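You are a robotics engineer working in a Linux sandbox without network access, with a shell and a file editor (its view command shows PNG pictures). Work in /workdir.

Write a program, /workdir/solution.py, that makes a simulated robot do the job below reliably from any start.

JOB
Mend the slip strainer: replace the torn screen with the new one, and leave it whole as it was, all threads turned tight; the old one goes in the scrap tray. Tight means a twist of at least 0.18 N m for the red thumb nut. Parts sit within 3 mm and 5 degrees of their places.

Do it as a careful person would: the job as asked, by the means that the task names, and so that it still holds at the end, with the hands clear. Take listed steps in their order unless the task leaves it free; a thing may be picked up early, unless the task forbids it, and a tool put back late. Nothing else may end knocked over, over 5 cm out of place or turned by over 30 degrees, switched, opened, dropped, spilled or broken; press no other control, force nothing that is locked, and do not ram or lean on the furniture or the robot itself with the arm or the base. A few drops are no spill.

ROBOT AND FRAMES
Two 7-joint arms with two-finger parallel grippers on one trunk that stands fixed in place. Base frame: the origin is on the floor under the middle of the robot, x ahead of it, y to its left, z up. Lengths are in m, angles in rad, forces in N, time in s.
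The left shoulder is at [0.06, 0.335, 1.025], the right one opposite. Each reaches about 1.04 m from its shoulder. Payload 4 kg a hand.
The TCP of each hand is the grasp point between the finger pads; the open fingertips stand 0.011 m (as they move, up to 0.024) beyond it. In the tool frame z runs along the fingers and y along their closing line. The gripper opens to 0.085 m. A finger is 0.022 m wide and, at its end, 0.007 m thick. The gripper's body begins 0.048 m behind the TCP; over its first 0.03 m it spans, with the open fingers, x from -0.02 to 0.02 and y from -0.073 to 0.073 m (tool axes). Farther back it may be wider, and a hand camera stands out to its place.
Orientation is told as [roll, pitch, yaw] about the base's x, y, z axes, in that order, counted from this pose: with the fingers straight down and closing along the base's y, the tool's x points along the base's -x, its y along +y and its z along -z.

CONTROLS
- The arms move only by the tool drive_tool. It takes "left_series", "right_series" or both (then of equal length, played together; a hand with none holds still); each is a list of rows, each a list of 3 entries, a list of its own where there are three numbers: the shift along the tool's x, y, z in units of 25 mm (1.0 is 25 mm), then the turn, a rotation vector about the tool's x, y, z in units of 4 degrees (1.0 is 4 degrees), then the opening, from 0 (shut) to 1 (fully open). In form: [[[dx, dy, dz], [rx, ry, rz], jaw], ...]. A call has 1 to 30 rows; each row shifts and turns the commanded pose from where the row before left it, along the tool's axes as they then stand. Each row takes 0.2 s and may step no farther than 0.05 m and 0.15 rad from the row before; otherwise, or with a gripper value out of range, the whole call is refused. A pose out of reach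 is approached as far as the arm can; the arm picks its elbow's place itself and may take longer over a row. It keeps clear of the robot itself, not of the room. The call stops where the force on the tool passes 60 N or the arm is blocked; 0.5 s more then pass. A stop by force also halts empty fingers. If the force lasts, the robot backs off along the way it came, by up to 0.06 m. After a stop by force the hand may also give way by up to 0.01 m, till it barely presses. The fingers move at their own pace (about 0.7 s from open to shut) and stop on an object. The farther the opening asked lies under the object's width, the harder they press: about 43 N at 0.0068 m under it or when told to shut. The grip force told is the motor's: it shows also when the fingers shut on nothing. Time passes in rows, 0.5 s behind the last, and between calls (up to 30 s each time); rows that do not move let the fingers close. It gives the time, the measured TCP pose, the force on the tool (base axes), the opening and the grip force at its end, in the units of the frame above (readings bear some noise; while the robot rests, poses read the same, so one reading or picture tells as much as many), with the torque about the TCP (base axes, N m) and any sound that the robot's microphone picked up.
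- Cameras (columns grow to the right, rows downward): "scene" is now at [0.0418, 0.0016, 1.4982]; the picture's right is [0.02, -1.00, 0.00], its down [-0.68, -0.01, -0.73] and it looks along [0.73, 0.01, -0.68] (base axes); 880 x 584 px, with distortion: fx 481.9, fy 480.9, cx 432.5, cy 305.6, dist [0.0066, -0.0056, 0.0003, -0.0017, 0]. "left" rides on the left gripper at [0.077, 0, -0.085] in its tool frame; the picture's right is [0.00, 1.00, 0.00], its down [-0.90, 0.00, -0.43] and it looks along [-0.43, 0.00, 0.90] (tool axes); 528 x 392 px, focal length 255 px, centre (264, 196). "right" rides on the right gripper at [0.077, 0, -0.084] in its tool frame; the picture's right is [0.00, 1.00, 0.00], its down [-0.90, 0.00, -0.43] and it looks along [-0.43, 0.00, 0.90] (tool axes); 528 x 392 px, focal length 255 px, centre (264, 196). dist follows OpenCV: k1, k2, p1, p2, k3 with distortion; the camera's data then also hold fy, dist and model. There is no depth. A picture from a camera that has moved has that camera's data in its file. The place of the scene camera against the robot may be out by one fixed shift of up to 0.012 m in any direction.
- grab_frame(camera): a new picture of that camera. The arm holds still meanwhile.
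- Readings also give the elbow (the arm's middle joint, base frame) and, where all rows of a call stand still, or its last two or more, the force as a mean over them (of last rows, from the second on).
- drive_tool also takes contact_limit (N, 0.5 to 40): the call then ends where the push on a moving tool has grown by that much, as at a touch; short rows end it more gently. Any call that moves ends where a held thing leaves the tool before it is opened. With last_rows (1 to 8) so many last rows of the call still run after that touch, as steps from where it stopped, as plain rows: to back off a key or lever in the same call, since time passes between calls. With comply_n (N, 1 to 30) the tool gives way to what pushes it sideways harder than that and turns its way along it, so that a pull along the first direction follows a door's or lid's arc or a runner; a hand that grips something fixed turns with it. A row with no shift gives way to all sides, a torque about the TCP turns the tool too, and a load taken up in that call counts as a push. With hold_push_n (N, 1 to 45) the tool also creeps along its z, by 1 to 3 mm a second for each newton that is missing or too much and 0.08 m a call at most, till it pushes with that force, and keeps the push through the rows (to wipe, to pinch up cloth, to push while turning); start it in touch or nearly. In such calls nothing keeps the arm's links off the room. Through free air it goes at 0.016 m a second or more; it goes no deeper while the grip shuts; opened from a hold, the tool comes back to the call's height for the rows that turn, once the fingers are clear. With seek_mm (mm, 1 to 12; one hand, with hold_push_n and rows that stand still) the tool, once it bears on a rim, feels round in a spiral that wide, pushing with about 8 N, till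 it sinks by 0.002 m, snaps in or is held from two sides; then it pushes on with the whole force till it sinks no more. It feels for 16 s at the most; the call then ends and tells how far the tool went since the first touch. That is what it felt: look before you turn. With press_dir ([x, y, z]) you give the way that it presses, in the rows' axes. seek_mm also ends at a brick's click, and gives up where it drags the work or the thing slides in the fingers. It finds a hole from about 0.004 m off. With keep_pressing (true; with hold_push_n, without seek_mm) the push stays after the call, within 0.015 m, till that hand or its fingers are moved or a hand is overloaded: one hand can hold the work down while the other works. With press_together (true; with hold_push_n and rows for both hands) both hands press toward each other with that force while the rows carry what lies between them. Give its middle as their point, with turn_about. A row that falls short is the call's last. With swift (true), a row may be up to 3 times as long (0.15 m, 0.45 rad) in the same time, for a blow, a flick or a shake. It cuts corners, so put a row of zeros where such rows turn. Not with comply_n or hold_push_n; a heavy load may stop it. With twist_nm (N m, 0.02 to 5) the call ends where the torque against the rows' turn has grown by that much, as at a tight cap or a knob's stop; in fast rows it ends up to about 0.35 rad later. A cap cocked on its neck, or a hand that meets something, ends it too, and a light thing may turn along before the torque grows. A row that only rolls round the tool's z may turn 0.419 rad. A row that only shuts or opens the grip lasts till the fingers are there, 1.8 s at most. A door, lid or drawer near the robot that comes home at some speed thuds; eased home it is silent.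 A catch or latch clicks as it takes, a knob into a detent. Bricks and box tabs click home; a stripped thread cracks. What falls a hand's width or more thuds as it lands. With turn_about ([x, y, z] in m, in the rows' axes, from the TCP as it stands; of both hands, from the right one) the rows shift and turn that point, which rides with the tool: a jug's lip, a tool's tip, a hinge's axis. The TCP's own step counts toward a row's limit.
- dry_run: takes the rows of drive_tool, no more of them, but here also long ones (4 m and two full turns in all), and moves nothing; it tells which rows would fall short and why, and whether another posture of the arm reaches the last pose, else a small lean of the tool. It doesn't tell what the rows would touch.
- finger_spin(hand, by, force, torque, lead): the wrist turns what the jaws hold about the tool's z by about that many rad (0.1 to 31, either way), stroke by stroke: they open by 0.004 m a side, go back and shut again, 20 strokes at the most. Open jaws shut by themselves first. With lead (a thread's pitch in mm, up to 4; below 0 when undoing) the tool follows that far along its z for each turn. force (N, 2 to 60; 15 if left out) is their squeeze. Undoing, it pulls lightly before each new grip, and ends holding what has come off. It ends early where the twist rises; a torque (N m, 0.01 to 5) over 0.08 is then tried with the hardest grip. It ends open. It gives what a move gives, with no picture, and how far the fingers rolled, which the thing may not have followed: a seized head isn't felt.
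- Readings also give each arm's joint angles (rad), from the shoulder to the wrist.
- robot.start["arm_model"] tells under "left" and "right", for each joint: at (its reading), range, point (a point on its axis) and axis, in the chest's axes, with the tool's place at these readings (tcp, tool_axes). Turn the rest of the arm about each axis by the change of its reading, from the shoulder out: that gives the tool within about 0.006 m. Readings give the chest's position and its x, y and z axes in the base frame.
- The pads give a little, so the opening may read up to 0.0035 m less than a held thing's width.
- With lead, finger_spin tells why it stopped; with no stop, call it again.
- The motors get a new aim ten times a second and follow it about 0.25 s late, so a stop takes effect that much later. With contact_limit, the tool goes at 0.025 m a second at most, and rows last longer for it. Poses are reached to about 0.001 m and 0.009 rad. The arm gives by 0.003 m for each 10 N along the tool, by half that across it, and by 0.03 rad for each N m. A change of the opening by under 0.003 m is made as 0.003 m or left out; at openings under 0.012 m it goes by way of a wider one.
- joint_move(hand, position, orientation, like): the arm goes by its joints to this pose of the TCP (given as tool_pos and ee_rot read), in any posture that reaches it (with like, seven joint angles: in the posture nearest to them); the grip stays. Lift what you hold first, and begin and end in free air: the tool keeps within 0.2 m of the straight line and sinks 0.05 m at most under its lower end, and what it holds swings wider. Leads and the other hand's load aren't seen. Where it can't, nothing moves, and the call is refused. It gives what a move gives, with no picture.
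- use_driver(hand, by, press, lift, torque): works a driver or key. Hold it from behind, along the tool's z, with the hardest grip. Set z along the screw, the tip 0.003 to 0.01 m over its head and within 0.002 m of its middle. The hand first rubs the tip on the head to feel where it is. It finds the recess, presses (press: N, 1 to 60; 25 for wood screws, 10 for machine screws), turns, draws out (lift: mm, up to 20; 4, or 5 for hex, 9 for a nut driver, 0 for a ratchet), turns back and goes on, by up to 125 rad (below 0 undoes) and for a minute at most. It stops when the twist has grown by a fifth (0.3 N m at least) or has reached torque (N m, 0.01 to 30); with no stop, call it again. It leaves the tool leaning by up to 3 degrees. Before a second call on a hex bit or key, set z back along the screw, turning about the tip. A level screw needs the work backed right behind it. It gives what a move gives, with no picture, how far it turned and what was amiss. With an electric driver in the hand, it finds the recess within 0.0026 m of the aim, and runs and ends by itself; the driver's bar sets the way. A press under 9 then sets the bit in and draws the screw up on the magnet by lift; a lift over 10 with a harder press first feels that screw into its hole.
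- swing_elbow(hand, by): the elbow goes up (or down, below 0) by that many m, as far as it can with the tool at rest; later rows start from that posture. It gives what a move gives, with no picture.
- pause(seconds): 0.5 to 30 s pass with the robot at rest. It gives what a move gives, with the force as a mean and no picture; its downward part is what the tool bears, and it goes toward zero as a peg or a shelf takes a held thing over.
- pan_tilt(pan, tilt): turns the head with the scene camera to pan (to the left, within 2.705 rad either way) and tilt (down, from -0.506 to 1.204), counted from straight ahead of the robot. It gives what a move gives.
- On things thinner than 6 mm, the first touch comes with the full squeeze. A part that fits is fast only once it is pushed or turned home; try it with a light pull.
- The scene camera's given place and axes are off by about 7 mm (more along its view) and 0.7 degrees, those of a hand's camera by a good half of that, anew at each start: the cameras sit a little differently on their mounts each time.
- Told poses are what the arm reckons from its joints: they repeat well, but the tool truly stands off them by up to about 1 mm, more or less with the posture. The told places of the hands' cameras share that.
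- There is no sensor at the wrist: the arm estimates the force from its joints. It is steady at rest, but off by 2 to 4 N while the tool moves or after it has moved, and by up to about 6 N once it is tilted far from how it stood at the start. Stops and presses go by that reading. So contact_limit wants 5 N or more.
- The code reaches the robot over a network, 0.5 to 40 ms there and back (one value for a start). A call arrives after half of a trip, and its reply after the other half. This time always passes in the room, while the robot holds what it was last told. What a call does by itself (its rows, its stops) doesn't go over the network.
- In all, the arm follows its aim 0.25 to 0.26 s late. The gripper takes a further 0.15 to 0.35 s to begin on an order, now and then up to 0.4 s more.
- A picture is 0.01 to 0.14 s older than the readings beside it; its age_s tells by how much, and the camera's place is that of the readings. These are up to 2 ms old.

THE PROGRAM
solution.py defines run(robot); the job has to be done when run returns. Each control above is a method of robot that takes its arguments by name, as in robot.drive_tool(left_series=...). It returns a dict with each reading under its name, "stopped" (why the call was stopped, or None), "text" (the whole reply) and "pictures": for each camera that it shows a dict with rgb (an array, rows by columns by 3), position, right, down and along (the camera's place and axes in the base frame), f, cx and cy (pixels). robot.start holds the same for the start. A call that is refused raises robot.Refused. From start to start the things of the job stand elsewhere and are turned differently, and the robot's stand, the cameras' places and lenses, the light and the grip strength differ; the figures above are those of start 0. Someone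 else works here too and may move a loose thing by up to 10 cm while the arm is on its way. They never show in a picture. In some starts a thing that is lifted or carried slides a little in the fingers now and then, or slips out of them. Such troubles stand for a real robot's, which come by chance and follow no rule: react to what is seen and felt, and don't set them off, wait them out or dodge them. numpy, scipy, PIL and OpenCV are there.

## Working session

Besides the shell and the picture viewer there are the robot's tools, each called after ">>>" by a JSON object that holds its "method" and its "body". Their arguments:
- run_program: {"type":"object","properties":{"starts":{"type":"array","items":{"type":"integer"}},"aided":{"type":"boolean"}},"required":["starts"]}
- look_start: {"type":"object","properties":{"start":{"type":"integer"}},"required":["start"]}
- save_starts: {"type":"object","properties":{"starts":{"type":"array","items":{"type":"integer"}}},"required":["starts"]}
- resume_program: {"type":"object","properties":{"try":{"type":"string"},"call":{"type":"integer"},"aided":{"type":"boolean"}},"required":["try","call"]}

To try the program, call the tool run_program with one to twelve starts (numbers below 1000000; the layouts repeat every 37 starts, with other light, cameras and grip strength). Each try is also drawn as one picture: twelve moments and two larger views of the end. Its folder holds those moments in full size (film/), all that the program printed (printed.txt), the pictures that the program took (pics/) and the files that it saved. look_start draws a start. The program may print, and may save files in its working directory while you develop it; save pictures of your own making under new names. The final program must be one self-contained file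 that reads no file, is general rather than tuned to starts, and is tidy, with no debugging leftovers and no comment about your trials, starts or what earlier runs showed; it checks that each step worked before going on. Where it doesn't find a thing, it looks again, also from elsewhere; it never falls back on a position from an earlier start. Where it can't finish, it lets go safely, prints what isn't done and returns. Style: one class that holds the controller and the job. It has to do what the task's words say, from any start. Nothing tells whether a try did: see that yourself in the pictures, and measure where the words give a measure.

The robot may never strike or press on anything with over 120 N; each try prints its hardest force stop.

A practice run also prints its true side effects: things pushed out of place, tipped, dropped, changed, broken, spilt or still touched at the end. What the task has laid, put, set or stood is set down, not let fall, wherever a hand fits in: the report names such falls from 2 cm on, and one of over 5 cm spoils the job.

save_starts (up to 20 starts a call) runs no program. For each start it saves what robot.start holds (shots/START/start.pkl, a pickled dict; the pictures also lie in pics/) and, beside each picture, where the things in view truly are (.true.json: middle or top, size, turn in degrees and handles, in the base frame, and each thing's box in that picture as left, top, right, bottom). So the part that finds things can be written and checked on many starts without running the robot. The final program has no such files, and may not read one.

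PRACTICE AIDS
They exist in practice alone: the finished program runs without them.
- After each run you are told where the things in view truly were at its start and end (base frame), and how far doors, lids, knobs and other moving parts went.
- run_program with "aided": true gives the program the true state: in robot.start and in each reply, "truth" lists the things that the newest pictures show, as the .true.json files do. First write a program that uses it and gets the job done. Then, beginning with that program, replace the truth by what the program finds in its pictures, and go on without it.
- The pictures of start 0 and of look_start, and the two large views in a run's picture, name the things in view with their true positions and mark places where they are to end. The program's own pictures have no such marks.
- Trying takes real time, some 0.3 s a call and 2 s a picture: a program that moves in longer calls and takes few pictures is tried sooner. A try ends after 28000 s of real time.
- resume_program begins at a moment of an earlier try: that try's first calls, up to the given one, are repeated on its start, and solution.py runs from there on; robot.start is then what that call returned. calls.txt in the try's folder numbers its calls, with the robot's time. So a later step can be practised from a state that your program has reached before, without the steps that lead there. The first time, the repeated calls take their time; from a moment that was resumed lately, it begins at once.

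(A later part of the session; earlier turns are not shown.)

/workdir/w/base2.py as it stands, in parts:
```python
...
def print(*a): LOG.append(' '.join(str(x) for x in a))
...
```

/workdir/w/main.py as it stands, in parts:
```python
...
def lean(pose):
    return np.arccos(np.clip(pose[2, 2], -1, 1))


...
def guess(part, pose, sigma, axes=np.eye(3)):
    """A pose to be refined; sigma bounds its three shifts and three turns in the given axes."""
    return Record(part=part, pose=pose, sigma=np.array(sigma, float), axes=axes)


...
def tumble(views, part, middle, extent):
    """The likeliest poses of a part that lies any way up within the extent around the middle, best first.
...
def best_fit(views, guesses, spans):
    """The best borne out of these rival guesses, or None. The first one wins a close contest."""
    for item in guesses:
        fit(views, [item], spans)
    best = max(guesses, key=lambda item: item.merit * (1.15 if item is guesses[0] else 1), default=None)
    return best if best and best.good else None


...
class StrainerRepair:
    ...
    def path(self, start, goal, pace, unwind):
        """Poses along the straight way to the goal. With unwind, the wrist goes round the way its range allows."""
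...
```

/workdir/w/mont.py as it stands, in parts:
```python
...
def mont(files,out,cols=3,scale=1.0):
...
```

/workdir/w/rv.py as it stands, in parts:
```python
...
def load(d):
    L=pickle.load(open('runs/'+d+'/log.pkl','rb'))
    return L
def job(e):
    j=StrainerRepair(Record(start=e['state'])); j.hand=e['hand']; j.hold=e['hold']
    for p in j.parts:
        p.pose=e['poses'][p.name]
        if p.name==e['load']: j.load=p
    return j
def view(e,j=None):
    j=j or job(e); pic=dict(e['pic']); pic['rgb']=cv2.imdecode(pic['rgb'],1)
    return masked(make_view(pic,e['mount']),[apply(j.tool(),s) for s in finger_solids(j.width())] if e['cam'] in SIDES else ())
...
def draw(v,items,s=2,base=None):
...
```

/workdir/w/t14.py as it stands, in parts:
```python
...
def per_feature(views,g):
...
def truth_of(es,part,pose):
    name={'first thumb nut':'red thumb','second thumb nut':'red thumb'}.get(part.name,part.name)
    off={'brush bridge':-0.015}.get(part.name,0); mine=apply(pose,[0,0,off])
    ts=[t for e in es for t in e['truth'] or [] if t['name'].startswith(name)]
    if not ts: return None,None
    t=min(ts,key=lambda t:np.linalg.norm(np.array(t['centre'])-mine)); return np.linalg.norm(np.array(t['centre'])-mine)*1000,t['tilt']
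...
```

```bash
cd /workdir; python3 - <<'E'
import sys; sys.path.insert(0,'w')
from t14 import *
ims=[]
for d,k in (('020_start1027',36),('020_start1027',39),('020_start1029',37),('020_start1002',38)):
    L=load(d); e=L[k]; x=e['examine']; j=job(e); es=L[k-2:k+1]; views=[view(a) for a in es]
    poses=tumble(views,j.bridge,x['place'],x['extent']); gs=[guess(j.bridge,p,[0.005]*3+[0.15]*3) for p in [j.bridge.pose]+poses]
    best_fit(views,gs,(8,6,4,3,2,2)); gs.sort(key=lambda g:-g.merit)
    for g in gs[:4]: print(d,k,'seen %.2f agr %.2f lean %.0f'%(g.seen,g.agreement,np.degrees(lean(g.pose))),truth_of(es,j.bridge,g.pose),per_feature(views,g))
    ims+=[draw(v,[(j.bridge,gs[0].pose)],1) for v in views]
mont(ims,'w/a.png',3)
E
```

```text
020_start1027 36 seen 0.26 agr 0.71 lean 82 (np.float64(1.0170185491200538), 83) 0.22 0.39 0.27 0.29 0.00 0.50 0.12 0.32
020_start1027 36 seen 0.22 agr 0.69 lean 71 (np.float64(15.546275698527428), 83) 0.35 0.15 0.09 0.04 0.00 0.19 0.04 0.26
020_start1027 36 seen 0.22 agr 0.69 lean 71 (np.float64(15.668409212423233), 83) 0.35 0.16 0.08 0.04 0.00 0.20 0.05 0.26
020_start1027 36 seen 0.22 agr 0.68 lean 96 (np.float64(6.391570897127178), 83) 0.38 0.06 0.13 0.11 0.00 0.08 0.02 0.31
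020_start1027 39 seen 0.31 agr 0.63 lean 84 (np.float64(2.1494975456422916), 83) 0.24 0.71 0.25 0.33 0.00 0.43 0.00 0.52
020_start1027 39 seen 0.29 agr 0.59 lean 80 (np.float64(2.511365896124277), 83) 0.29 0.60 0.13 0.21 0.07 0.39 0.00 0.52
020_start1027 39 seen 0.29 agr 0.59 lean 79 (np.float64(2.99856060319187), 83) 0.29 0.57 0.14 0.17 0.09 0.46 0.00 0.52
020_start1027 39 seen 0.29 agr 0.59 lean 80 (np.float64(2.568245894702554), 83) 0.30 0.57 0.13 0.19 0.07 0.42 0.00 0.53
020_start1029 37 seen 0.47 agr 0.83 lean 111 (np.float64(1.2091952931808752), 110) 0.44 0.56 0.40 0.53 0.10 0.74 0.00 0.68
020_start1029 37 seen 0.46 agr 0.83 lean 111 (np.float64(1.5009296594305763), 110) 0.42 0.54 0.42 0.55 0.11 0.67 0.00 0.67
020_start1029 37 seen 0.46 agr 0.82 lean 111 (np.float64(1.3315719817196876), 110) 0.42 0.56 0.38 0.54 0.10 0.73 0.00 0.64
020_start1029 37 seen 0.45 agr 0.83 lean 111 (np.float64(1.1516891676680077), 110) 0.42 0.56 0.38 0.53 0.09 0.73 0.00 0.66
020_start1002 38 seen 0.40 agr 0.77 lean 77 (np.float64(11.307596246050265), 82) 0.63 0.35 0.13 0.04 0.00 0.04 0.00 0.09
020_start1002 38 seen 0.40 agr 0.77 lean 77 (np.float64(11.304681394330883), 82) 0.63 0.35 0.12 0.04 0.00 0.07 0.00 0.09
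020_start1002 38 seen 0.40 agr 0.77 lean 77 (np.float64(11.147883147267617), 82) 0.63 0.37 0.12 0.03 0.00 0.07 0.00 0.06
020_start1002 38 seen 0.40 agr 0.77 lean 77 (np.float64(11.346238678925497), 82) 0.63 0.34 0.11 0.03 0.00 0.07 0.00 0.09
```

View /workdir/w/a.png

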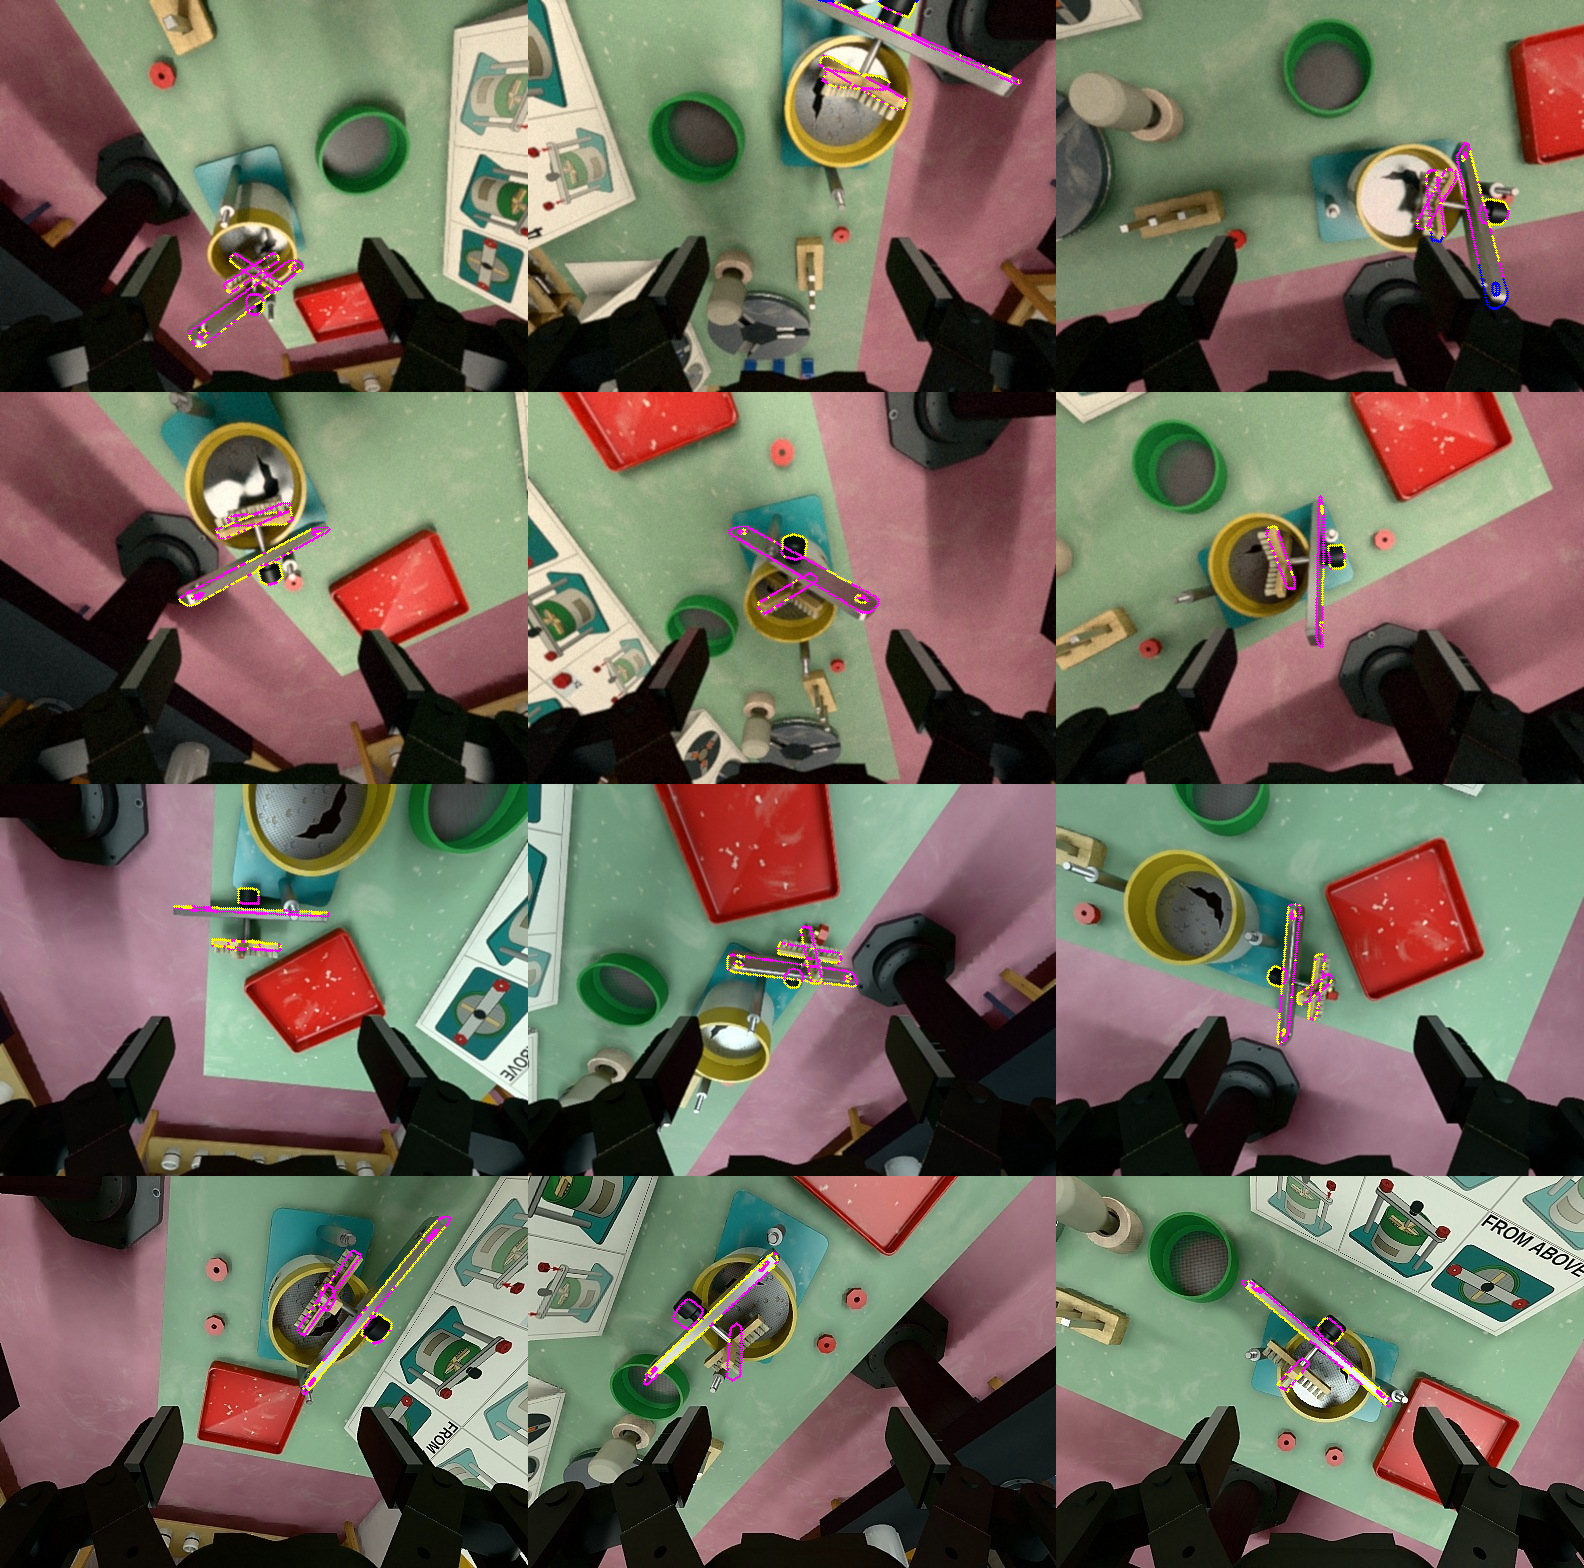

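```bash
cd /workdir; grep -n -B24 -m1 "fingers missed" runs/020_start1034/log.txt | cut -c1-190; echo; grep -n -B28 -m1 "is not where it was" runs/020_start1028/log.txt | cut -c1-190; grep -n -B6 -m1 "REFUSED" runs/020_start1028/log.txt | cut -c1-190
```

```text
673-      #338 drive_ l7  t 1012 [ 0.58   -0.1257  0.8558] [ 0.    0.8  -3.04] F [-0.  3.  3.] w 0.0439 j7 -0.47  
674-      #339 look left (pic 90)
675-      . fit second thumb nut n1 seen 0.95 agr 0.99 
676-      . fit second thumb nut n4 seen 0.95 agr 0.99 
677-      = track second thumb nut True [0.5979 -0.1237 0.7480 y-9 l0.0] ERR [-1.1, -0.7, 0.0] yaw -2.2 tilt 180 (0.2s)
678-      #340 drive_ l12 {'contact_limit': 8} t 1016 [ 0.5793 -0.1254  0.7969] [ 0.    0.8  -3.04] F [ 0. -0.  0.] w 0.0439 j7 -0.50  
679-      #341 drive_ l3  t 1017 [ 0.5787 -0.1263  0.7962] [ 0.    0.81 -3.05] F [1. 1. 3.] w 0.0439 j7 -0.49  
680-      #342 drive_ l3  t 1018 [ 0.5796 -0.1252  0.7963] [ 0.    0.8  -3.04] F [1. 2. 1.] w 0.0439 j7 -0.49  
681-      #343 look left (pic 91)
682-      . fit second thumb nut n1 seen 0.79 agr 0.99 
683-      . fit second thumb nut n4 seen 0.79 agr 0.99 
684-      = track second thumb nut True [0.5977 -0.1234 0.7480 y-1 l0.0] ERR [-1.3, -0.4, 0.0] yaw 5.8 tilt 180 (0.3s)
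685-      #344 drive_ l6 {'contact_limit': 8} t 1020 [ 0.5789 -0.1275  0.7962] [-0.   0.8 -2.9] F [1. 4. 3.] w 0.0439 j7 -0.75  
686-      #345 drive_ l3  t 1021 [ 0.5793 -0.1279  0.7962] [-0.   0.8 -2.9] F [0. 3. 2.] w 0.0439 j7 -0.75  
687-      #346 drive_ l6 {'contact_limit': 8} t 1023 [ 0.5797 -0.1282  0.766 ] [-0.   0.8 -2.9] F [2. 3. 2.] w 0.0439 j7 -0.78  
688-      #347 drive_ l3  t 1024 [ 0.5796 -0.1284  0.7664] [-0.   0.8 -2.9] F [2. 3. 2.] w 0.0439 j7 -0.78  
689-      #348 look left (pic 92)
690-      . fit second thumb nut n1 seen 0.59 agr 0.99 
691-      . fit second thumb nut n4 seen 0.57 agr 0.99 
692-      = track second thumb nut True [0.5975 -0.1227 0.7480 y-1 l0.0] ERR [-1.5, 0.3, 0.0] yaw 5.7 tilt 180 (0.4s)
693-    = close_in True (1.2s)
694-    #349 drive_ l5  t 1027 [ 0.5794 -0.1287  0.7687] [ 0.01  0.8  -2.9 ] F [1. 0. 4.] w 0.0207 j7 -0.78  
695-    #350 drive_ l5  t 1029 [ 0.5794 -0.1277  0.7668] [ 0.01  0.8  -2.9 ] F [1. 1. 2.] w 0.0455 j7 -0.78  
696-    #351 drive_ l6  t 1031 [ 0.5792 -0.1273  0.7968] [ 0.01  0.8  -2.9 ] F [1. 2. 1.] w 0.0455 j7 -0.75  
697:    !! pick InterruptedError the fingers missed the second thumb nut

294-      . fit brush bridge n5 seen 0.49 agr 0.93 
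295-      = watch_load [0.7598 -0.0604 0.7955 y15 l0.1] ERR [-1.2, -0.4, -0.5] yaw -0.2 tilt 0 hold [-0.0046  0.      0.0218] (0.5s)
296-    = set_down True (1.9s)
297-    #159 drive_ r5  t 704 [ 0.7592 -0.0606  0.8176] [-0.    0.24 -2.88] F [-0.  0.  0.] w 0.0477 j7 -0.07  
298-    #160 drive_ r9  t 706 [ 0.7585 -0.0612  0.877 ] [-0.    0.24 -2.88] F [-1.  0. -2.] w 0.0477 j7 -0.07  
299-    #161 look right (pic 40)
300-    . fit brush bridge n1 seen 0.77 agr 0.98 
301-    . fit brush bridge n4 seen 0.77 agr 0.98 
302-    = track brush bridge True [0.7604 -0.0600 0.7960 y15 l0.0] ERR [-0.6, -0.0, 0.0] yaw 0.4 tilt 0 (2.8s)
303-> advance first thumb nut table
304-  > pick first thumb nut table
305-    = plan brush bridge table right lean 0.25 [0.7500 -0.0600 0.7960 y15 l0.0] (0.4s)
306-    = plan first thumb nut table None (0.7s)
307-    = plan brush bridge table right lean 0.25 [0.7500 -0.0600 0.7960 y15 l0.0] (0.4s)
308-    = plan first thumb nut table None (0.7s)
309-    = plan_righting right lean 3.11 (0.6s)
310-    > close_in first thumb nut
311-      #162 drive_ r6  t 713 [ 0.7583 -0.0609  0.9238] [-0.    0.24 -2.88] F [-1. -1. -1.] w 0.0477 j7 -0.08  
312-      #163 drive_ r11  t 715 [ 0.547  -0.0167  0.923 ] [ 0.21  0.29 -1.97] F [-0.  0.  0.] w 0.0448 j7 0.47  
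313-      #164 drive_ r7  t 717 [ 0.5462 -0.0182  0.8596] [ 0.21  0.29 -1.96] F [-0. -0.  1.] w 0.0448 j7 0.46  
314-      #165 look right (pic 41)
315-      . fit first thumb nut n1 seen 0.88 agr 0.99 
316-      = track first thumb nut True [0.5668 -0.0222 0.7523 y-9 l161.1] ERR [-0.2, -0.2, 0.3] yaw 15.0 tilt 161 (0.0s)
317-      #166 drive_ r12 {'contact_limit': 8} t 720 [ 0.5554 -0.0234  0.8018] [ 0.21  0.29 -1.97] F [-1.  0.  1.] w 0.0448 j7 0.45  
318-      #167 drive_ r3  t 722 [ 0.5553 -0.0229  0.8006] [ 0.21  0.29 -1.96] F [-1. -0.  2.] w 0.0445 j7 0.46  
319-      #168 look right (pic 42)
320-      . fit first thumb nut n1 seen 0.00 agr 0.00 NONE
321-      = track first thumb nut False [0.5668 -0.0222 0.7523 y-9 l161.1] ERR [9.8, 27.8, 4.3] yaw -9.0 tilt 180 (0.0s)
322:      !! close_in InterruptedError the first thumb nut is not where it was
420-      #217 look left (pic 57)
421-      . fit first thumb nut n1 seen 0.41 agr 0.98 
422-      . fit first thumb nut n5 seen 0.43 agr 0.99 
423-      = watch_load [0.5897 -0.0007 1.1316 y-45 l90.5] ERR [-0.3, -1.7, 2.6] yaw 0.7 tilt 88 hold [ 0.0013 -0.0002  0.0168] (0.2s)
424-      #218 drive_ r5  t 834 [ 0.3599 -0.5998  1.0403] [ 0.  -0.  -1.5] F [ 0.  1. -1.] w 0.0448 j7 2.31  
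425-      #219 drive_ r18  t 838 [ 0.3609 -0.5999  1.0399] [0.   0.   2.47] F [ 0. -1. -2.] w 0.0448 j7 0.08  
426:      #220 drive_tool REFUSED row 20 steps farther than a row can; nothing moved
```

```bash
cd /workdir && ls && ls w && wc -l w/main.py && sed -n 1,420p w/main.py
```

```text
pics
runs
shots
solution.py
start0
w
a.png
b.png
base0.py
base1.py
base2.py
build.sh
data.py
drops.py
dv.py
e.py
e1.py
e2.py
e3.py
ed.py
exp1.py
exp2.py
exp3.py
exp4.py
exp5.py
hook.py
ik.py
main.py
main_v1.py
main_v2.py
main_v3.py
mont.py
o1.txt
o2.txt
o3.txt
rv.py
sum.py
t1.py
t10.py
t11.py
t12.py
t13.py
t14.py
t15.py
t16.py
t17.py
t18.py
t19.py
t2.py
t3.py
t4.py
t5.py
t6.py
t7.py
t8.py
t9.py
vis.py
1466 w/main.py
"""Mends the slip strainer: thumb nuts and brush bridge off, torn screen into the scrap tray, new screen in,
bridge and nuts back on. Parts are found by fitting their outlines to the camera pictures; every grasp is
planned against the arms' reach and a height map of the table, and every step is checked by eye or by feel."""
from contextlib import suppress
from itertools import pairwise
from types import SimpleNamespace as Record

import cv2
import numpy as np
from scipy.spatial import cKDTree
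from scipy.spatial.transform import Rotation

# The robot
SIDES = {'left': 1, 'right': -1}
FINGERS_DOWN = np.diag([-1.0, 1.0, -1.0, 1.0])
FULL_OPENING = 0.085
UPPER_ARM, FOREARM, WRIST_TO_TCP = 0.42, 0.3143, 0.3095
EASY_REACH, FULL_REACH = 0.70, 0.731
LEAST_BEND, MOST_BEND = 0.25, 2.0
STEEPEST_HAND, EASY_TILT, SELF_RIGHTING = 1.0, 0.8, 0.65
MOUNT_SIGMA = {'left': [0.003, 0.003, 0.008, 0.007, 0.007, 0.007], 'right': [0.003, 0.003, 0.008, 0.007, 0.007, 0.007],
               'scene': [0.009, 0.009, 0.014, 0.013, 0.013, 0.013]}

# The table and its map
TABLE = 0.74
TABLE_CHROMA = np.array([-0.24, -0.17])
CELL = 0.005
CELLS = np.stack(np.meshgrid(np.arange(0.3, 1.15, CELL), np.arange(-0.65, 0.75, CELL), indexing='ij'), -1)
LOWEST_STRANGER, TALLEST_STRANGER = 0.06, 0.28
MEETING = np.array([0.59, 0.0, TABLE + 0.39])

# The strainer; heights count from the table
STUD_SPAN = 0.085
SCREEN_SEAT, BRIDGE_SEAT, NUT_SEAT, NUT_LEAD_IN = 0.087, 0.128, 0.136, 0.007
TRAY_FLOOR = 0.004
THREAD_PITCH_MM = 1.25
RUNNING_TORQUE, TIGHTENING_TORQUE, LOOSENING_TORQUE = 0.08, 0.4, 0.6

UP = np.array([0.0, 0.0, 1.0])
HOPELESS = 30.0
MOST_STEPS = 36


# Geometry

def frame(place=(0, 0, 0), yaw=0.0, pitch=0.0, roll=0.0):
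    pose = np.eye(4)
    pose[:3, :3] = Rotation.from_euler('xyz', [roll, pitch, yaw]).as_matrix()
    pose[:3, 3] = place
    return pose


def apply(pose, points):
    return np.asarray(points) @ pose[:3, :3].T + pose[:3, 3]


def shifted(pose, shift):
    new = pose.copy()
    new[:3, 3] += shift
    return new


def at_height(pose, z):
    return shifted(pose, (z - pose[2, 3]) * UP)


def nudged(pose, step, axes=np.eye(3)):
    """The pose shifted by step[:3] and turned about its own origin by step[3:], in the given axes."""
    new = shifted(pose, axes @ step[:3])
    new[:3, :3] = Rotation.from_rotvec(axes @ step[3:]).as_matrix() @ pose[:3, :3]
    return new


def distance(first, second):
    return np.linalg.norm(first[:3, 3] - second[:3, 3])


def turn(first, second):
    return np.arccos(np.clip((np.trace(first[:3, :3].T @ second[:3, :3]) - 1) / 2, -1, 1))


def lean(pose):
    return np.arccos(np.clip(pose[2, 2], -1, 1))


def heading(pose):
    return np.arctan2(pose[1, 0] - pose[0, 1], pose[0, 0] + pose[1, 1])


def wrap(angle):
    return (angle + np.pi) % (2 * np.pi) - np.pi


def twin_nearest(pose, other, symmetry):
    """Of the poses that look alike, turned about their own z by multiples of symmetry, the one nearest the other."""
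    angle = heading(np.linalg.inv(pose) @ other)
    return pose @ frame(yaw=round(angle / symmetry) * symmetry if symmetry else angle)


def ramp(value, zero, one):
    return np.clip((value - zero) / (one - zero), 0, 1)


def steps(limit, step):
    return np.arange(-round(limit / step), round(limit / step) + 1) * step


def circle(radius, z, sides=48, x=0.0, phase=0.0):
    angle = np.arange(sides) * 2 * np.pi / sides + phase
    return np.c_[x + radius * np.cos(angle), radius * np.sin(angle), np.full(sides, z)]


def rectangle(length, width, corner, z):
    arc = circle(corner, z, 24, phase=np.pi / 24)
    return arc + np.sign(arc) * [length / 2 - corner, width / 2 - corner, 0]


def prism(outline, bottom):
    return np.vstack([outline, outline * [1, 1, 0] + bottom * UP])


def block(*sections):
    """The corners of a solid between two level rectangles, each given as (x from, x to, y from, y to, z)."""
    return np.array([(x, y, z) for x0, x1, y0, y1, z in sections for x in (x0, x1) for y in (y0, y1)])


# The arm and the gripper

def shoulder(hand):
    return np.array([0.06, 0.335 * SIDES[hand], 1.025])


def azimuth(hand, place):
    return np.arctan2(*(np.asarray(place) - shoulder(hand))[1::-1])


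def hand_pose(place, yaw, pitch=0.0, roll=0.0):
    """The fingers pointing down at that yaw, then swung about the hand's level axes."""
    return frame(place, yaw) @ nudged(np.eye(4), [0, 0, 0, roll, pitch, 0]) @ FINGERS_DOWN


def backed(tool, gap, up=UP):
    """The hand pose drawn back by gap, as nearly along up as the open fingers allow."""
    way = up - tool[:3, 1] * (up @ tool[:3, 1])
    return shifted(tool, gap * way / np.linalg.norm(way))


def waiting_pose(hand):
    return hand_pose([0.36, 0.6 * SIDES[hand], 1.04], 1.5 * SIDES[hand])


def wrist_offset(hand, tool):
    return tool[:3, 3] - WRIST_TO_TCP * tool[:3, 2] - shoulder(hand)


def wrist_bend(hand, tool):
    """How far the hand is bent down from the forearm, with the elbow up."""
    offset = wrist_offset(hand, tool)
    span, outward = np.linalg.norm(offset), offset * [1, 1, 0] / np.linalg.norm(offset[:2])
    fold = np.arccos(np.clip((span ** 2 + FOREARM ** 2 - UPPER_ARM ** 2) / (2 * span * FOREARM), -1, 1))
    slope = np.arcsin(offset[2] / span) - fold
    return slope - np.arctan2(tool[2, 2], tool[:3, 2] @ outward)


def middle_yaw(hand, place):
    """The hand's yaw over that place with the last joint in the middle of its range."""
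    return azimuth(hand, place) + SIDES[hand] * (np.pi - 0.3)


def hand_angles(tool, near_yaw):
    """Yaw, pitch and roll of a hand pose, the yaw within half a turn of near_yaw."""
    yaw = near_yaw + wrap(heading(tool @ FINGERS_DOWN) - near_yaw)
    roll, pitch, _ = Rotation.from_matrix((frame(yaw=-yaw) @ tool @ FINGERS_DOWN)[:3, :3]).as_rotvec()
    return np.array([yaw, pitch, roll])


def too_far(hand, tool, reach=FULL_REACH):
    return np.linalg.norm(wrist_offset(hand, tool)) > reach or wrist_bend(hand, tool) > MOST_BEND


def too_near(hand, tool):
    """Whether the elbow comes to stand over the shoulder, where the first joint may wind round to its end."""
    return np.linalg.norm(wrist_offset(hand, tool) - UPPER_ARM * UP) < FOREARM + 0.05


def within_reach(hand, tool, reach=FULL_REACH):
    """The pose, shifted level toward the shoulder or away from it as far as the arm needs."""
    outward = wrist_offset(hand, tool) * [1, 1, 0]
    outward *= 0.002 / np.linalg.norm(outward)
    while too_far(hand, tool, reach) and wrist_offset(hand, tool) @ outward > 0.0004:
        tool = shifted(tool, -outward)
    while too_near(hand, tool):
        tool = shifted(tool, outward)
    return tool


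def finger_tip(width):
    """How far the fingertips stand beyond the TCP at this opening."""
    return np.sqrt(0.0568 ** 2 - (width / 2 - 0.0054) ** 2) - 0.0325


def finger_solids(width):
    """The fingers, their links and the palm at this opening, in the tool frame."""
    half, tip = width / 2, finger_tip(width)
    finger = [block((-0.011, 0.011, half, half + 0.008, tip), (-0.011, 0.011, half, half + 0.008, tip - 0.038)),
              block((-0.011, 0.011, half + 0.004, half + 0.013, tip - 0.018),
                    (-0.014, 0.014, half + 0.002, half + 0.027, tip - 0.047)),
              block((-0.02, 0.02, half + 0.001, half + 0.013, tip - 0.045), (-0.02, 0.02, 0.007, 0.02, -0.085)),
              block((-0.014, 0.014, half + 0.012, half + 0.03, tip - 0.044), (-0.014, 0.014, 0.045, 0.073, -0.092))]
    palm = block((-0.038, 0.038, -0.045, 0.045, -0.08), (-0.038, 0.038, -0.045, 0.045, -0.085))
    return finger + [solid * [1, -1, 1] for solid in finger] + [palm]


def gripper_points(width):
    """Points throughout the gripper, its camera and the wrist, in the tool frame."""
    camera = block((0.05, 0.105, -0.025, 0.025, -0.072), (0.04, 0.115, -0.025, 0.025, -0.125))
    wrist = block((-0.045, 0.045, -0.045, 0.045, -0.13), (-0.045, 0.075, -0.05, 0.05, -0.22))
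    mix = np.array([[1, 0], [2 / 3, 1 / 3], [1 / 3, 2 / 3], [0, 1]])
    return np.vstack([np.kron(mix, np.kron(mix, mix)) @ solid for solid in finger_solids(width) + [camera, wrist]])


# The parts. Features are outlines to look for: the silhouette of a 'solid' or what shows through a 'hole', with the
# colour on its inner side (None for any edge). Marks are points that have a colour or, with a negative weight, lie
# just beside it. Sites are places to pinch.

def feature(kind, colour, *loops, facing=0):
    """An outline; with facing 1 or -1 it shows only from above or from below."""
    return Record(kind=kind, colour=colour, loops=loops, facing=facing)


def site(pose, depth, swing, cost=0.0):
    """The pads close along the pose's y and reach depth past its origin, coming from within swing of its z."""
    return Record(pose=pose, depth=depth, swing=swing, cost=cost)


def make_part(name, features, solids, foot=0.0, symmetry=np.pi, marks=(), least=(0.14, 0.7), **handling):
    """A part; a fit counts only with at least that share of its outlines seen and that agreement."""
    return Record(name=name, features=features, solids=solids, foot=foot, symmetry=symmetry, marks=marks,
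                  least=least, pose=None, seat=None, **handling)


def grasps(part, up):
    """The costs and tool poses, in the part's frame, of all its grasps by a hand that comes from about that side."""
    for place in part.sites:
        x, _, z = up @ place.pose[:3, :3]
        level = np.arctan2(x, z)
        for pitch in part.pitches:
            if abs(level + pitch) < place.swing:
                reach = (place.depth - 0.011 * abs(np.sin(pitch))) / np.cos(pitch)
                yield place.cost, place.pose @ frame(pitch=level + pitch) @ FINGERS_DOWN @ frame((reach - 0.0235) * UP)


def second_grasp(part, first):
    """The cost and tool pose of the best grasp from the part's top while another hand holds it at the first."""
    holder, taker = cKDTree(apply(first, gripper_points(part.width[1]))), gripper_points(part.opening)
    return min(((cost + lean(grasp @ FINGERS_DOWN) + 1000 * max(0.012 - holder.query(apply(grasp, taker))[0].min(), 0),
                 grasp) for cost, grasp in grasps(part, UP)), key=lambda choice: choice[0])


def body_points(part):
    corners = np.vstack([solid[::max(len(solid) // 16, 1)] for solid in part.solids])
    return np.vstack([corners * [k, k, 1] for k in (1, 0.75, 0.5, 0.25)])


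def clearance(part, pose):
    """How far the part's lowest point is above the table."""
    return apply(pose, np.vstack(part.solids))[:, 2].min() - TABLE


def make_stand():
    plate = rectangle(0.2088, 0.1291, 0.0129, 0.0067)
    posts = [prism(circle(0.008, 0.142, 8, x), 0) for x in (-STUD_SPAN, STUD_SPAN)]
    return make_part('strainer stand', [feature('solid', 'teal', prism(plate, 0))],
                     [prism(plate, 0), prism(circle(0.0575, 0.075, 16), 0)] + posts)


def make_tray():
    rim = rectangle(0.168, 0.168, 0.0092, 0.0274)
    wall = block((0.08, 0.084, -0.084, 0.084, 0), (0.08, 0.084, -0.084, 0.084, 0.028))
    return make_part('scrap tray', [feature('solid', 'red', rim, rectangle(0.16, 0.16, 0.0092, 0))],
                     [prism(rim * [1, 1, 0.15], 0)] + [apply(frame(yaw=k * np.pi / 2), wall) for k in range(4)],
                     symmetry=np.pi / 2)


def make_screen(name, colour):
    outer, inner = circle(0.0575, 0.02), circle(0.0533, 0.02)
    features = [feature('solid', colour, prism(outer, -0.0113), circle(0.0512, -0.02)),
                feature('hole', colour, inner, circle(0.0488, -0.016), facing=1),
                feature('solid', None, outer), feature('solid', 'darker', inner, facing=1)]
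    marks = [(colour, prism(circle(0.0555, 0.017, 16), -0.009), 1.0), (colour, circle(0.068, 0.02, 16), -0.5)]
    sites = [site(frame(yaw=k * np.pi / 12) @ frame([0.0554, 0, 0.02], yaw), 0.024, 0.9)
             for k in range(24) for yaw in (-np.pi / 2, np.pi / 2)]
    wall = block((0.053, 0.056, -0.015, 0.015, 0.02), (0.053, 0.056, -0.015, 0.015, -0.011))
    solids = [prism(circle(0.0512, -0.016, 16), -0.02)] + [apply(frame(yaw=k * np.pi / 6), wall) for k in range(12)]
    return make_part(name, features, solids, foot=0.02, symmetry=0.0, marks=marks, sites=sites,
                     pitches=(0.0, 0.3, 0.45, 0.6, 0.8), width=(0.002, 0.009), opening=0.022, lift=0.09, hover=0.038,
                     entry=0.018)


def make_bridge():
    bar = rectangle(0.198, 0.0268, 0.0084, 0)
    knob = np.vstack([prism(circle(0.0124, 0.0226, 24), 0.009), circle(0.0104, 0.0246, 24)])
    arm, brush = (block((-0.0055, 0.0055, -0.0437, 0.0437, -0.0392), (-0.0055, 0.0055, -0.0437, 0.0437, z))
                  for z in (-0.0472, -0.056))
    features = [feature('solid', 'grey', prism(bar, -0.002)), feature('solid', 'black', knob),
                feature('solid', 'wood', arm), feature('solid', 'wood', arm[:, [1, 0, 2]], facing=-1)]
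    for x in (-STUD_SPAN, STUD_SPAN):
        features += [feature('hole', 'grey', circle(0.0053, 0, 16, x), circle(0.0053, -0.002, 16, x)),
                     feature('solid', None, circle(0.0053, 0, 16, x))]
    strip = np.array([(x, y, -0.002) for x in steps(0.092, 0.023) for y in (-0.009, 0.009) if x])
    cross = np.vstack([circle(radius, -0.043, 4) for radius in (0.024, 0.039)])
    marks = [('grey', strip, 1.0), ('grey', strip * [1, 2.4, 1], -0.7), ('wood', cross, 0.6),
             ('black', circle(0.007, 0.017, 4), 0.4), ('black', circle(0.022, 0.017, 4), -0.3)]
    halves = [frame(yaw=yaw) for yaw in (0, np.pi)]
    sites = [site(frame(-0.003 * UP) @ half, 0.021, 1.1) for half in halves]
    sites += [site(end @ frame([0, 0.031, -0.046], np.pi / 2, 0.75 * np.pi) @ half, 0.009, 1.2)
              for end in halves for half in halves]
    return make_part('brush bridge', features, [prism(bar, -0.006), knob, brush, brush[:, [1, 0, 2]]], foot=0.056,
                     marks=marks, sites=sites, pitches=(-0.3, 0.0, 0.25, 0.45, 0.6), width=(0.005, 0.034),
                     opening=0.047, lift=0.085, hover=0.06, entry=0.034)


def make_nut(name):
    top, underside, collar = circle(0.0148, 0.008, 8), circle(0.0148, -0.0026, 8), circle(0.008, -0.008, 16)
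    features = [feature('solid', 'red', top, underside), feature('solid', None, top, facing=1),
                feature('solid', 'darker', circle(0.00415, 0.008, 8), facing=1),
                feature('solid', 'yellow', prism(collar, -0.0035), facing=-1),
                feature('solid', 'darker', circle(0.0047, -0.008, 8), facing=-1)]
    marks = [('red', prism(circle(0.012, 0.006, 8), -0.001), 1.0), ('red', circle(0.022, 0.003, 8), -1.3),
             ('yellow', circle(0.006, -0.008, 4), 0.3), ('yellow', circle(0.006, 0.008, 4), -0.3)]
    sites = [site(frame(yaw=k * np.pi / 12), 0.006, 2 * np.pi, 3.0 * (k % 3 > 0)) for k in range(24)]
    return make_part(name, features, [np.vstack([top, underside, collar])], foot=0.008, symmetry=np.pi / 4, marks=marks,
                     least=(0.33, 0.89), sites=sites, pitches=(-0.4, 0.0, 0.3, 0.55, 0.8), width=(0.022, 0.034),
                     opening=0.045, lift=0.02, hover=0.03, entry=0.013, tight=False)


def assembly(stand, parts):
    """The stand with these parts on their seats, as one thing to look for."""
    features = stand.features + [feature(item.kind, item.colour, *[apply(part.seat, loop) for loop in item.loops])
                                 for part in parts for item in part.features[:1]]
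    return make_part('strainer', features, stand.solids)


# Pictures

def colour_maps(rgb):
    """For each material, how much each pixel looks like it. The table serves as the white balance."""
    image = cv2.GaussianBlur(rgb.astype(np.float32), (0, 0), 0.7)
    log = np.log(image + 8)
    chroma = np.dstack([log[..., 0] - log[..., 1], log[..., 2] - log[..., 1]])
    light = image.max(axis=2)
    cast, level = np.array([0.0, -0.03]), 160.0
    for radius in (0.16, 0.1, 0.06):
        table = (np.linalg.norm(chroma - TABLE_CHROMA - cast, axis=2) < radius) & (light > 70)
        if table.sum() > 2000:
            cast, level = np.median(chroma[table], axis=0) - TABLE_CHROMA, float(np.median(light[table]))
    a, b = np.moveaxis(chroma - cast.astype(np.float32), 2, 0)
    hue, strength, lit = np.degrees(np.arctan2(b, a)), np.hypot(a, b), ramp(light, 15, 30)
    vivid = ramp(strength - 0.2 * ramp(light / level, 0.9, 0.45), 0.33, 0.45)

    def near(middle, spread):
        return ramp(np.abs((hue - middle + 180) % 360 - 180), spread + 8, spread) * lit

    return {'red': near(-14, 20) * ramp(strength, 0.3, 0.6),
            'green': near(-150, 13) * vivid,
            'yellow': near(-84, 12) * ramp(strength, 0.25, 0.55),
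            'wood': near(-74, 14) * ramp(strength, 0.15, 0.28) * ramp(strength, 1.0, 0.7),
            'teal': near(176, 14) * ramp(strength, 0.12, 0.25),
            'grey': ramp(np.maximum(strength * 0.7, -a - 0.7 * b - 0.03), 0.22, 0.12),
            'black': ramp(light, 70, 40),
            'darker': -1.5 * np.log(image.sum(axis=2) + 20),
            'table': near(-140, 18) * ramp(-a, 0.12, 0.18) * (1 - vivid)}


def make_view(picture, mount):
    """A picture with its camera's pose, its colour maps and a mask of what is clear to see."""
    given = np.eye(4)
    given[:3] = np.c_[picture['right'], picture['down'], picture['along'], picture['position']]
    return Record(pose=given @ mount, image=picture['rgb'].astype(np.float32), maps=colour_maps(picture['rgb']),
                  focal=np.array([picture['f'], picture.get('fy', picture['f'])]), dist=picture.get('dist'),
                  centre=np.array([picture['cx'], picture['cy']]) - 0.5, clear=np.float32(1))


def masked(view, solids):
    """The view with its border and these solids blanked out."""
    clear = np.ones(view.image.shape[:2], np.uint8)
    for corners in solids:
        cv2.fillConvexPoly(clear, cv2.convexHull(project(view, corners).astype(np.int32)), 0)
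    return Record(**{**vars(view), 'clear': view.clear * cv2.erode(clear, np.ones((5, 5), np.uint8), borderValue=0)})


def project(view, points, camera=None):
    camera = view.pose if camera is None else camera
    local = (points - camera[:3, 3]) @ camera[:3, :3]
    plane = np.clip(local[..., :2] / np.maximum(local[..., 2:], 0.005), -8, 8)
    if view.dist is not None:
        k1, k2, p1, p2 = view.dist[:4]
        x, y = np.moveaxis(np.clip(plane, -1.3, 1.3), -1, 0)
        r2 = x * x + y * y
        plane = plane + np.stack([x * r2 * (k1 + k2 * r2) + 2 * p1 * x * y + p2 * (r2 + 2 * x * x),
                                  y * r2 * (k1 + k2 * r2) + 2 * p2 * x * y + p1 * (r2 + 2 * y * y)], -1)
    return plane * view.focal + view.centre


def sample(layer, pixels):
    grid = pixels.astype(np.float32).reshape(len(pixels), -1, 2)
    return cv2.remap(layer, grid, None, cv2.INTER_LINEAR).reshape(pixels.shape[:-1] + layer.shape[2:])


def silhouette(view, pose, corners):
    """Points along the silhouette of a convex solid, in its own frame, and their outward normals in the picture."""
    pixels = project(view, apply(pose, corners))
    first = cv2.convexHull(pixels.astype(np.float32), returnPoints=False).ravel()
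    second = np.roll(first, -1)
    sides = pixels[second] - pixels[first]
    lengths = np.linalg.norm(sides, axis=1) + 1e-9
    ends = np.cumsum(lengths)
    count = int(np.clip(ends[-1] / 2, 16, 300))
    along = (np.arange(count) + 0.5) * ends[-1] / count
    side = np.searchsorted(ends, along)
```

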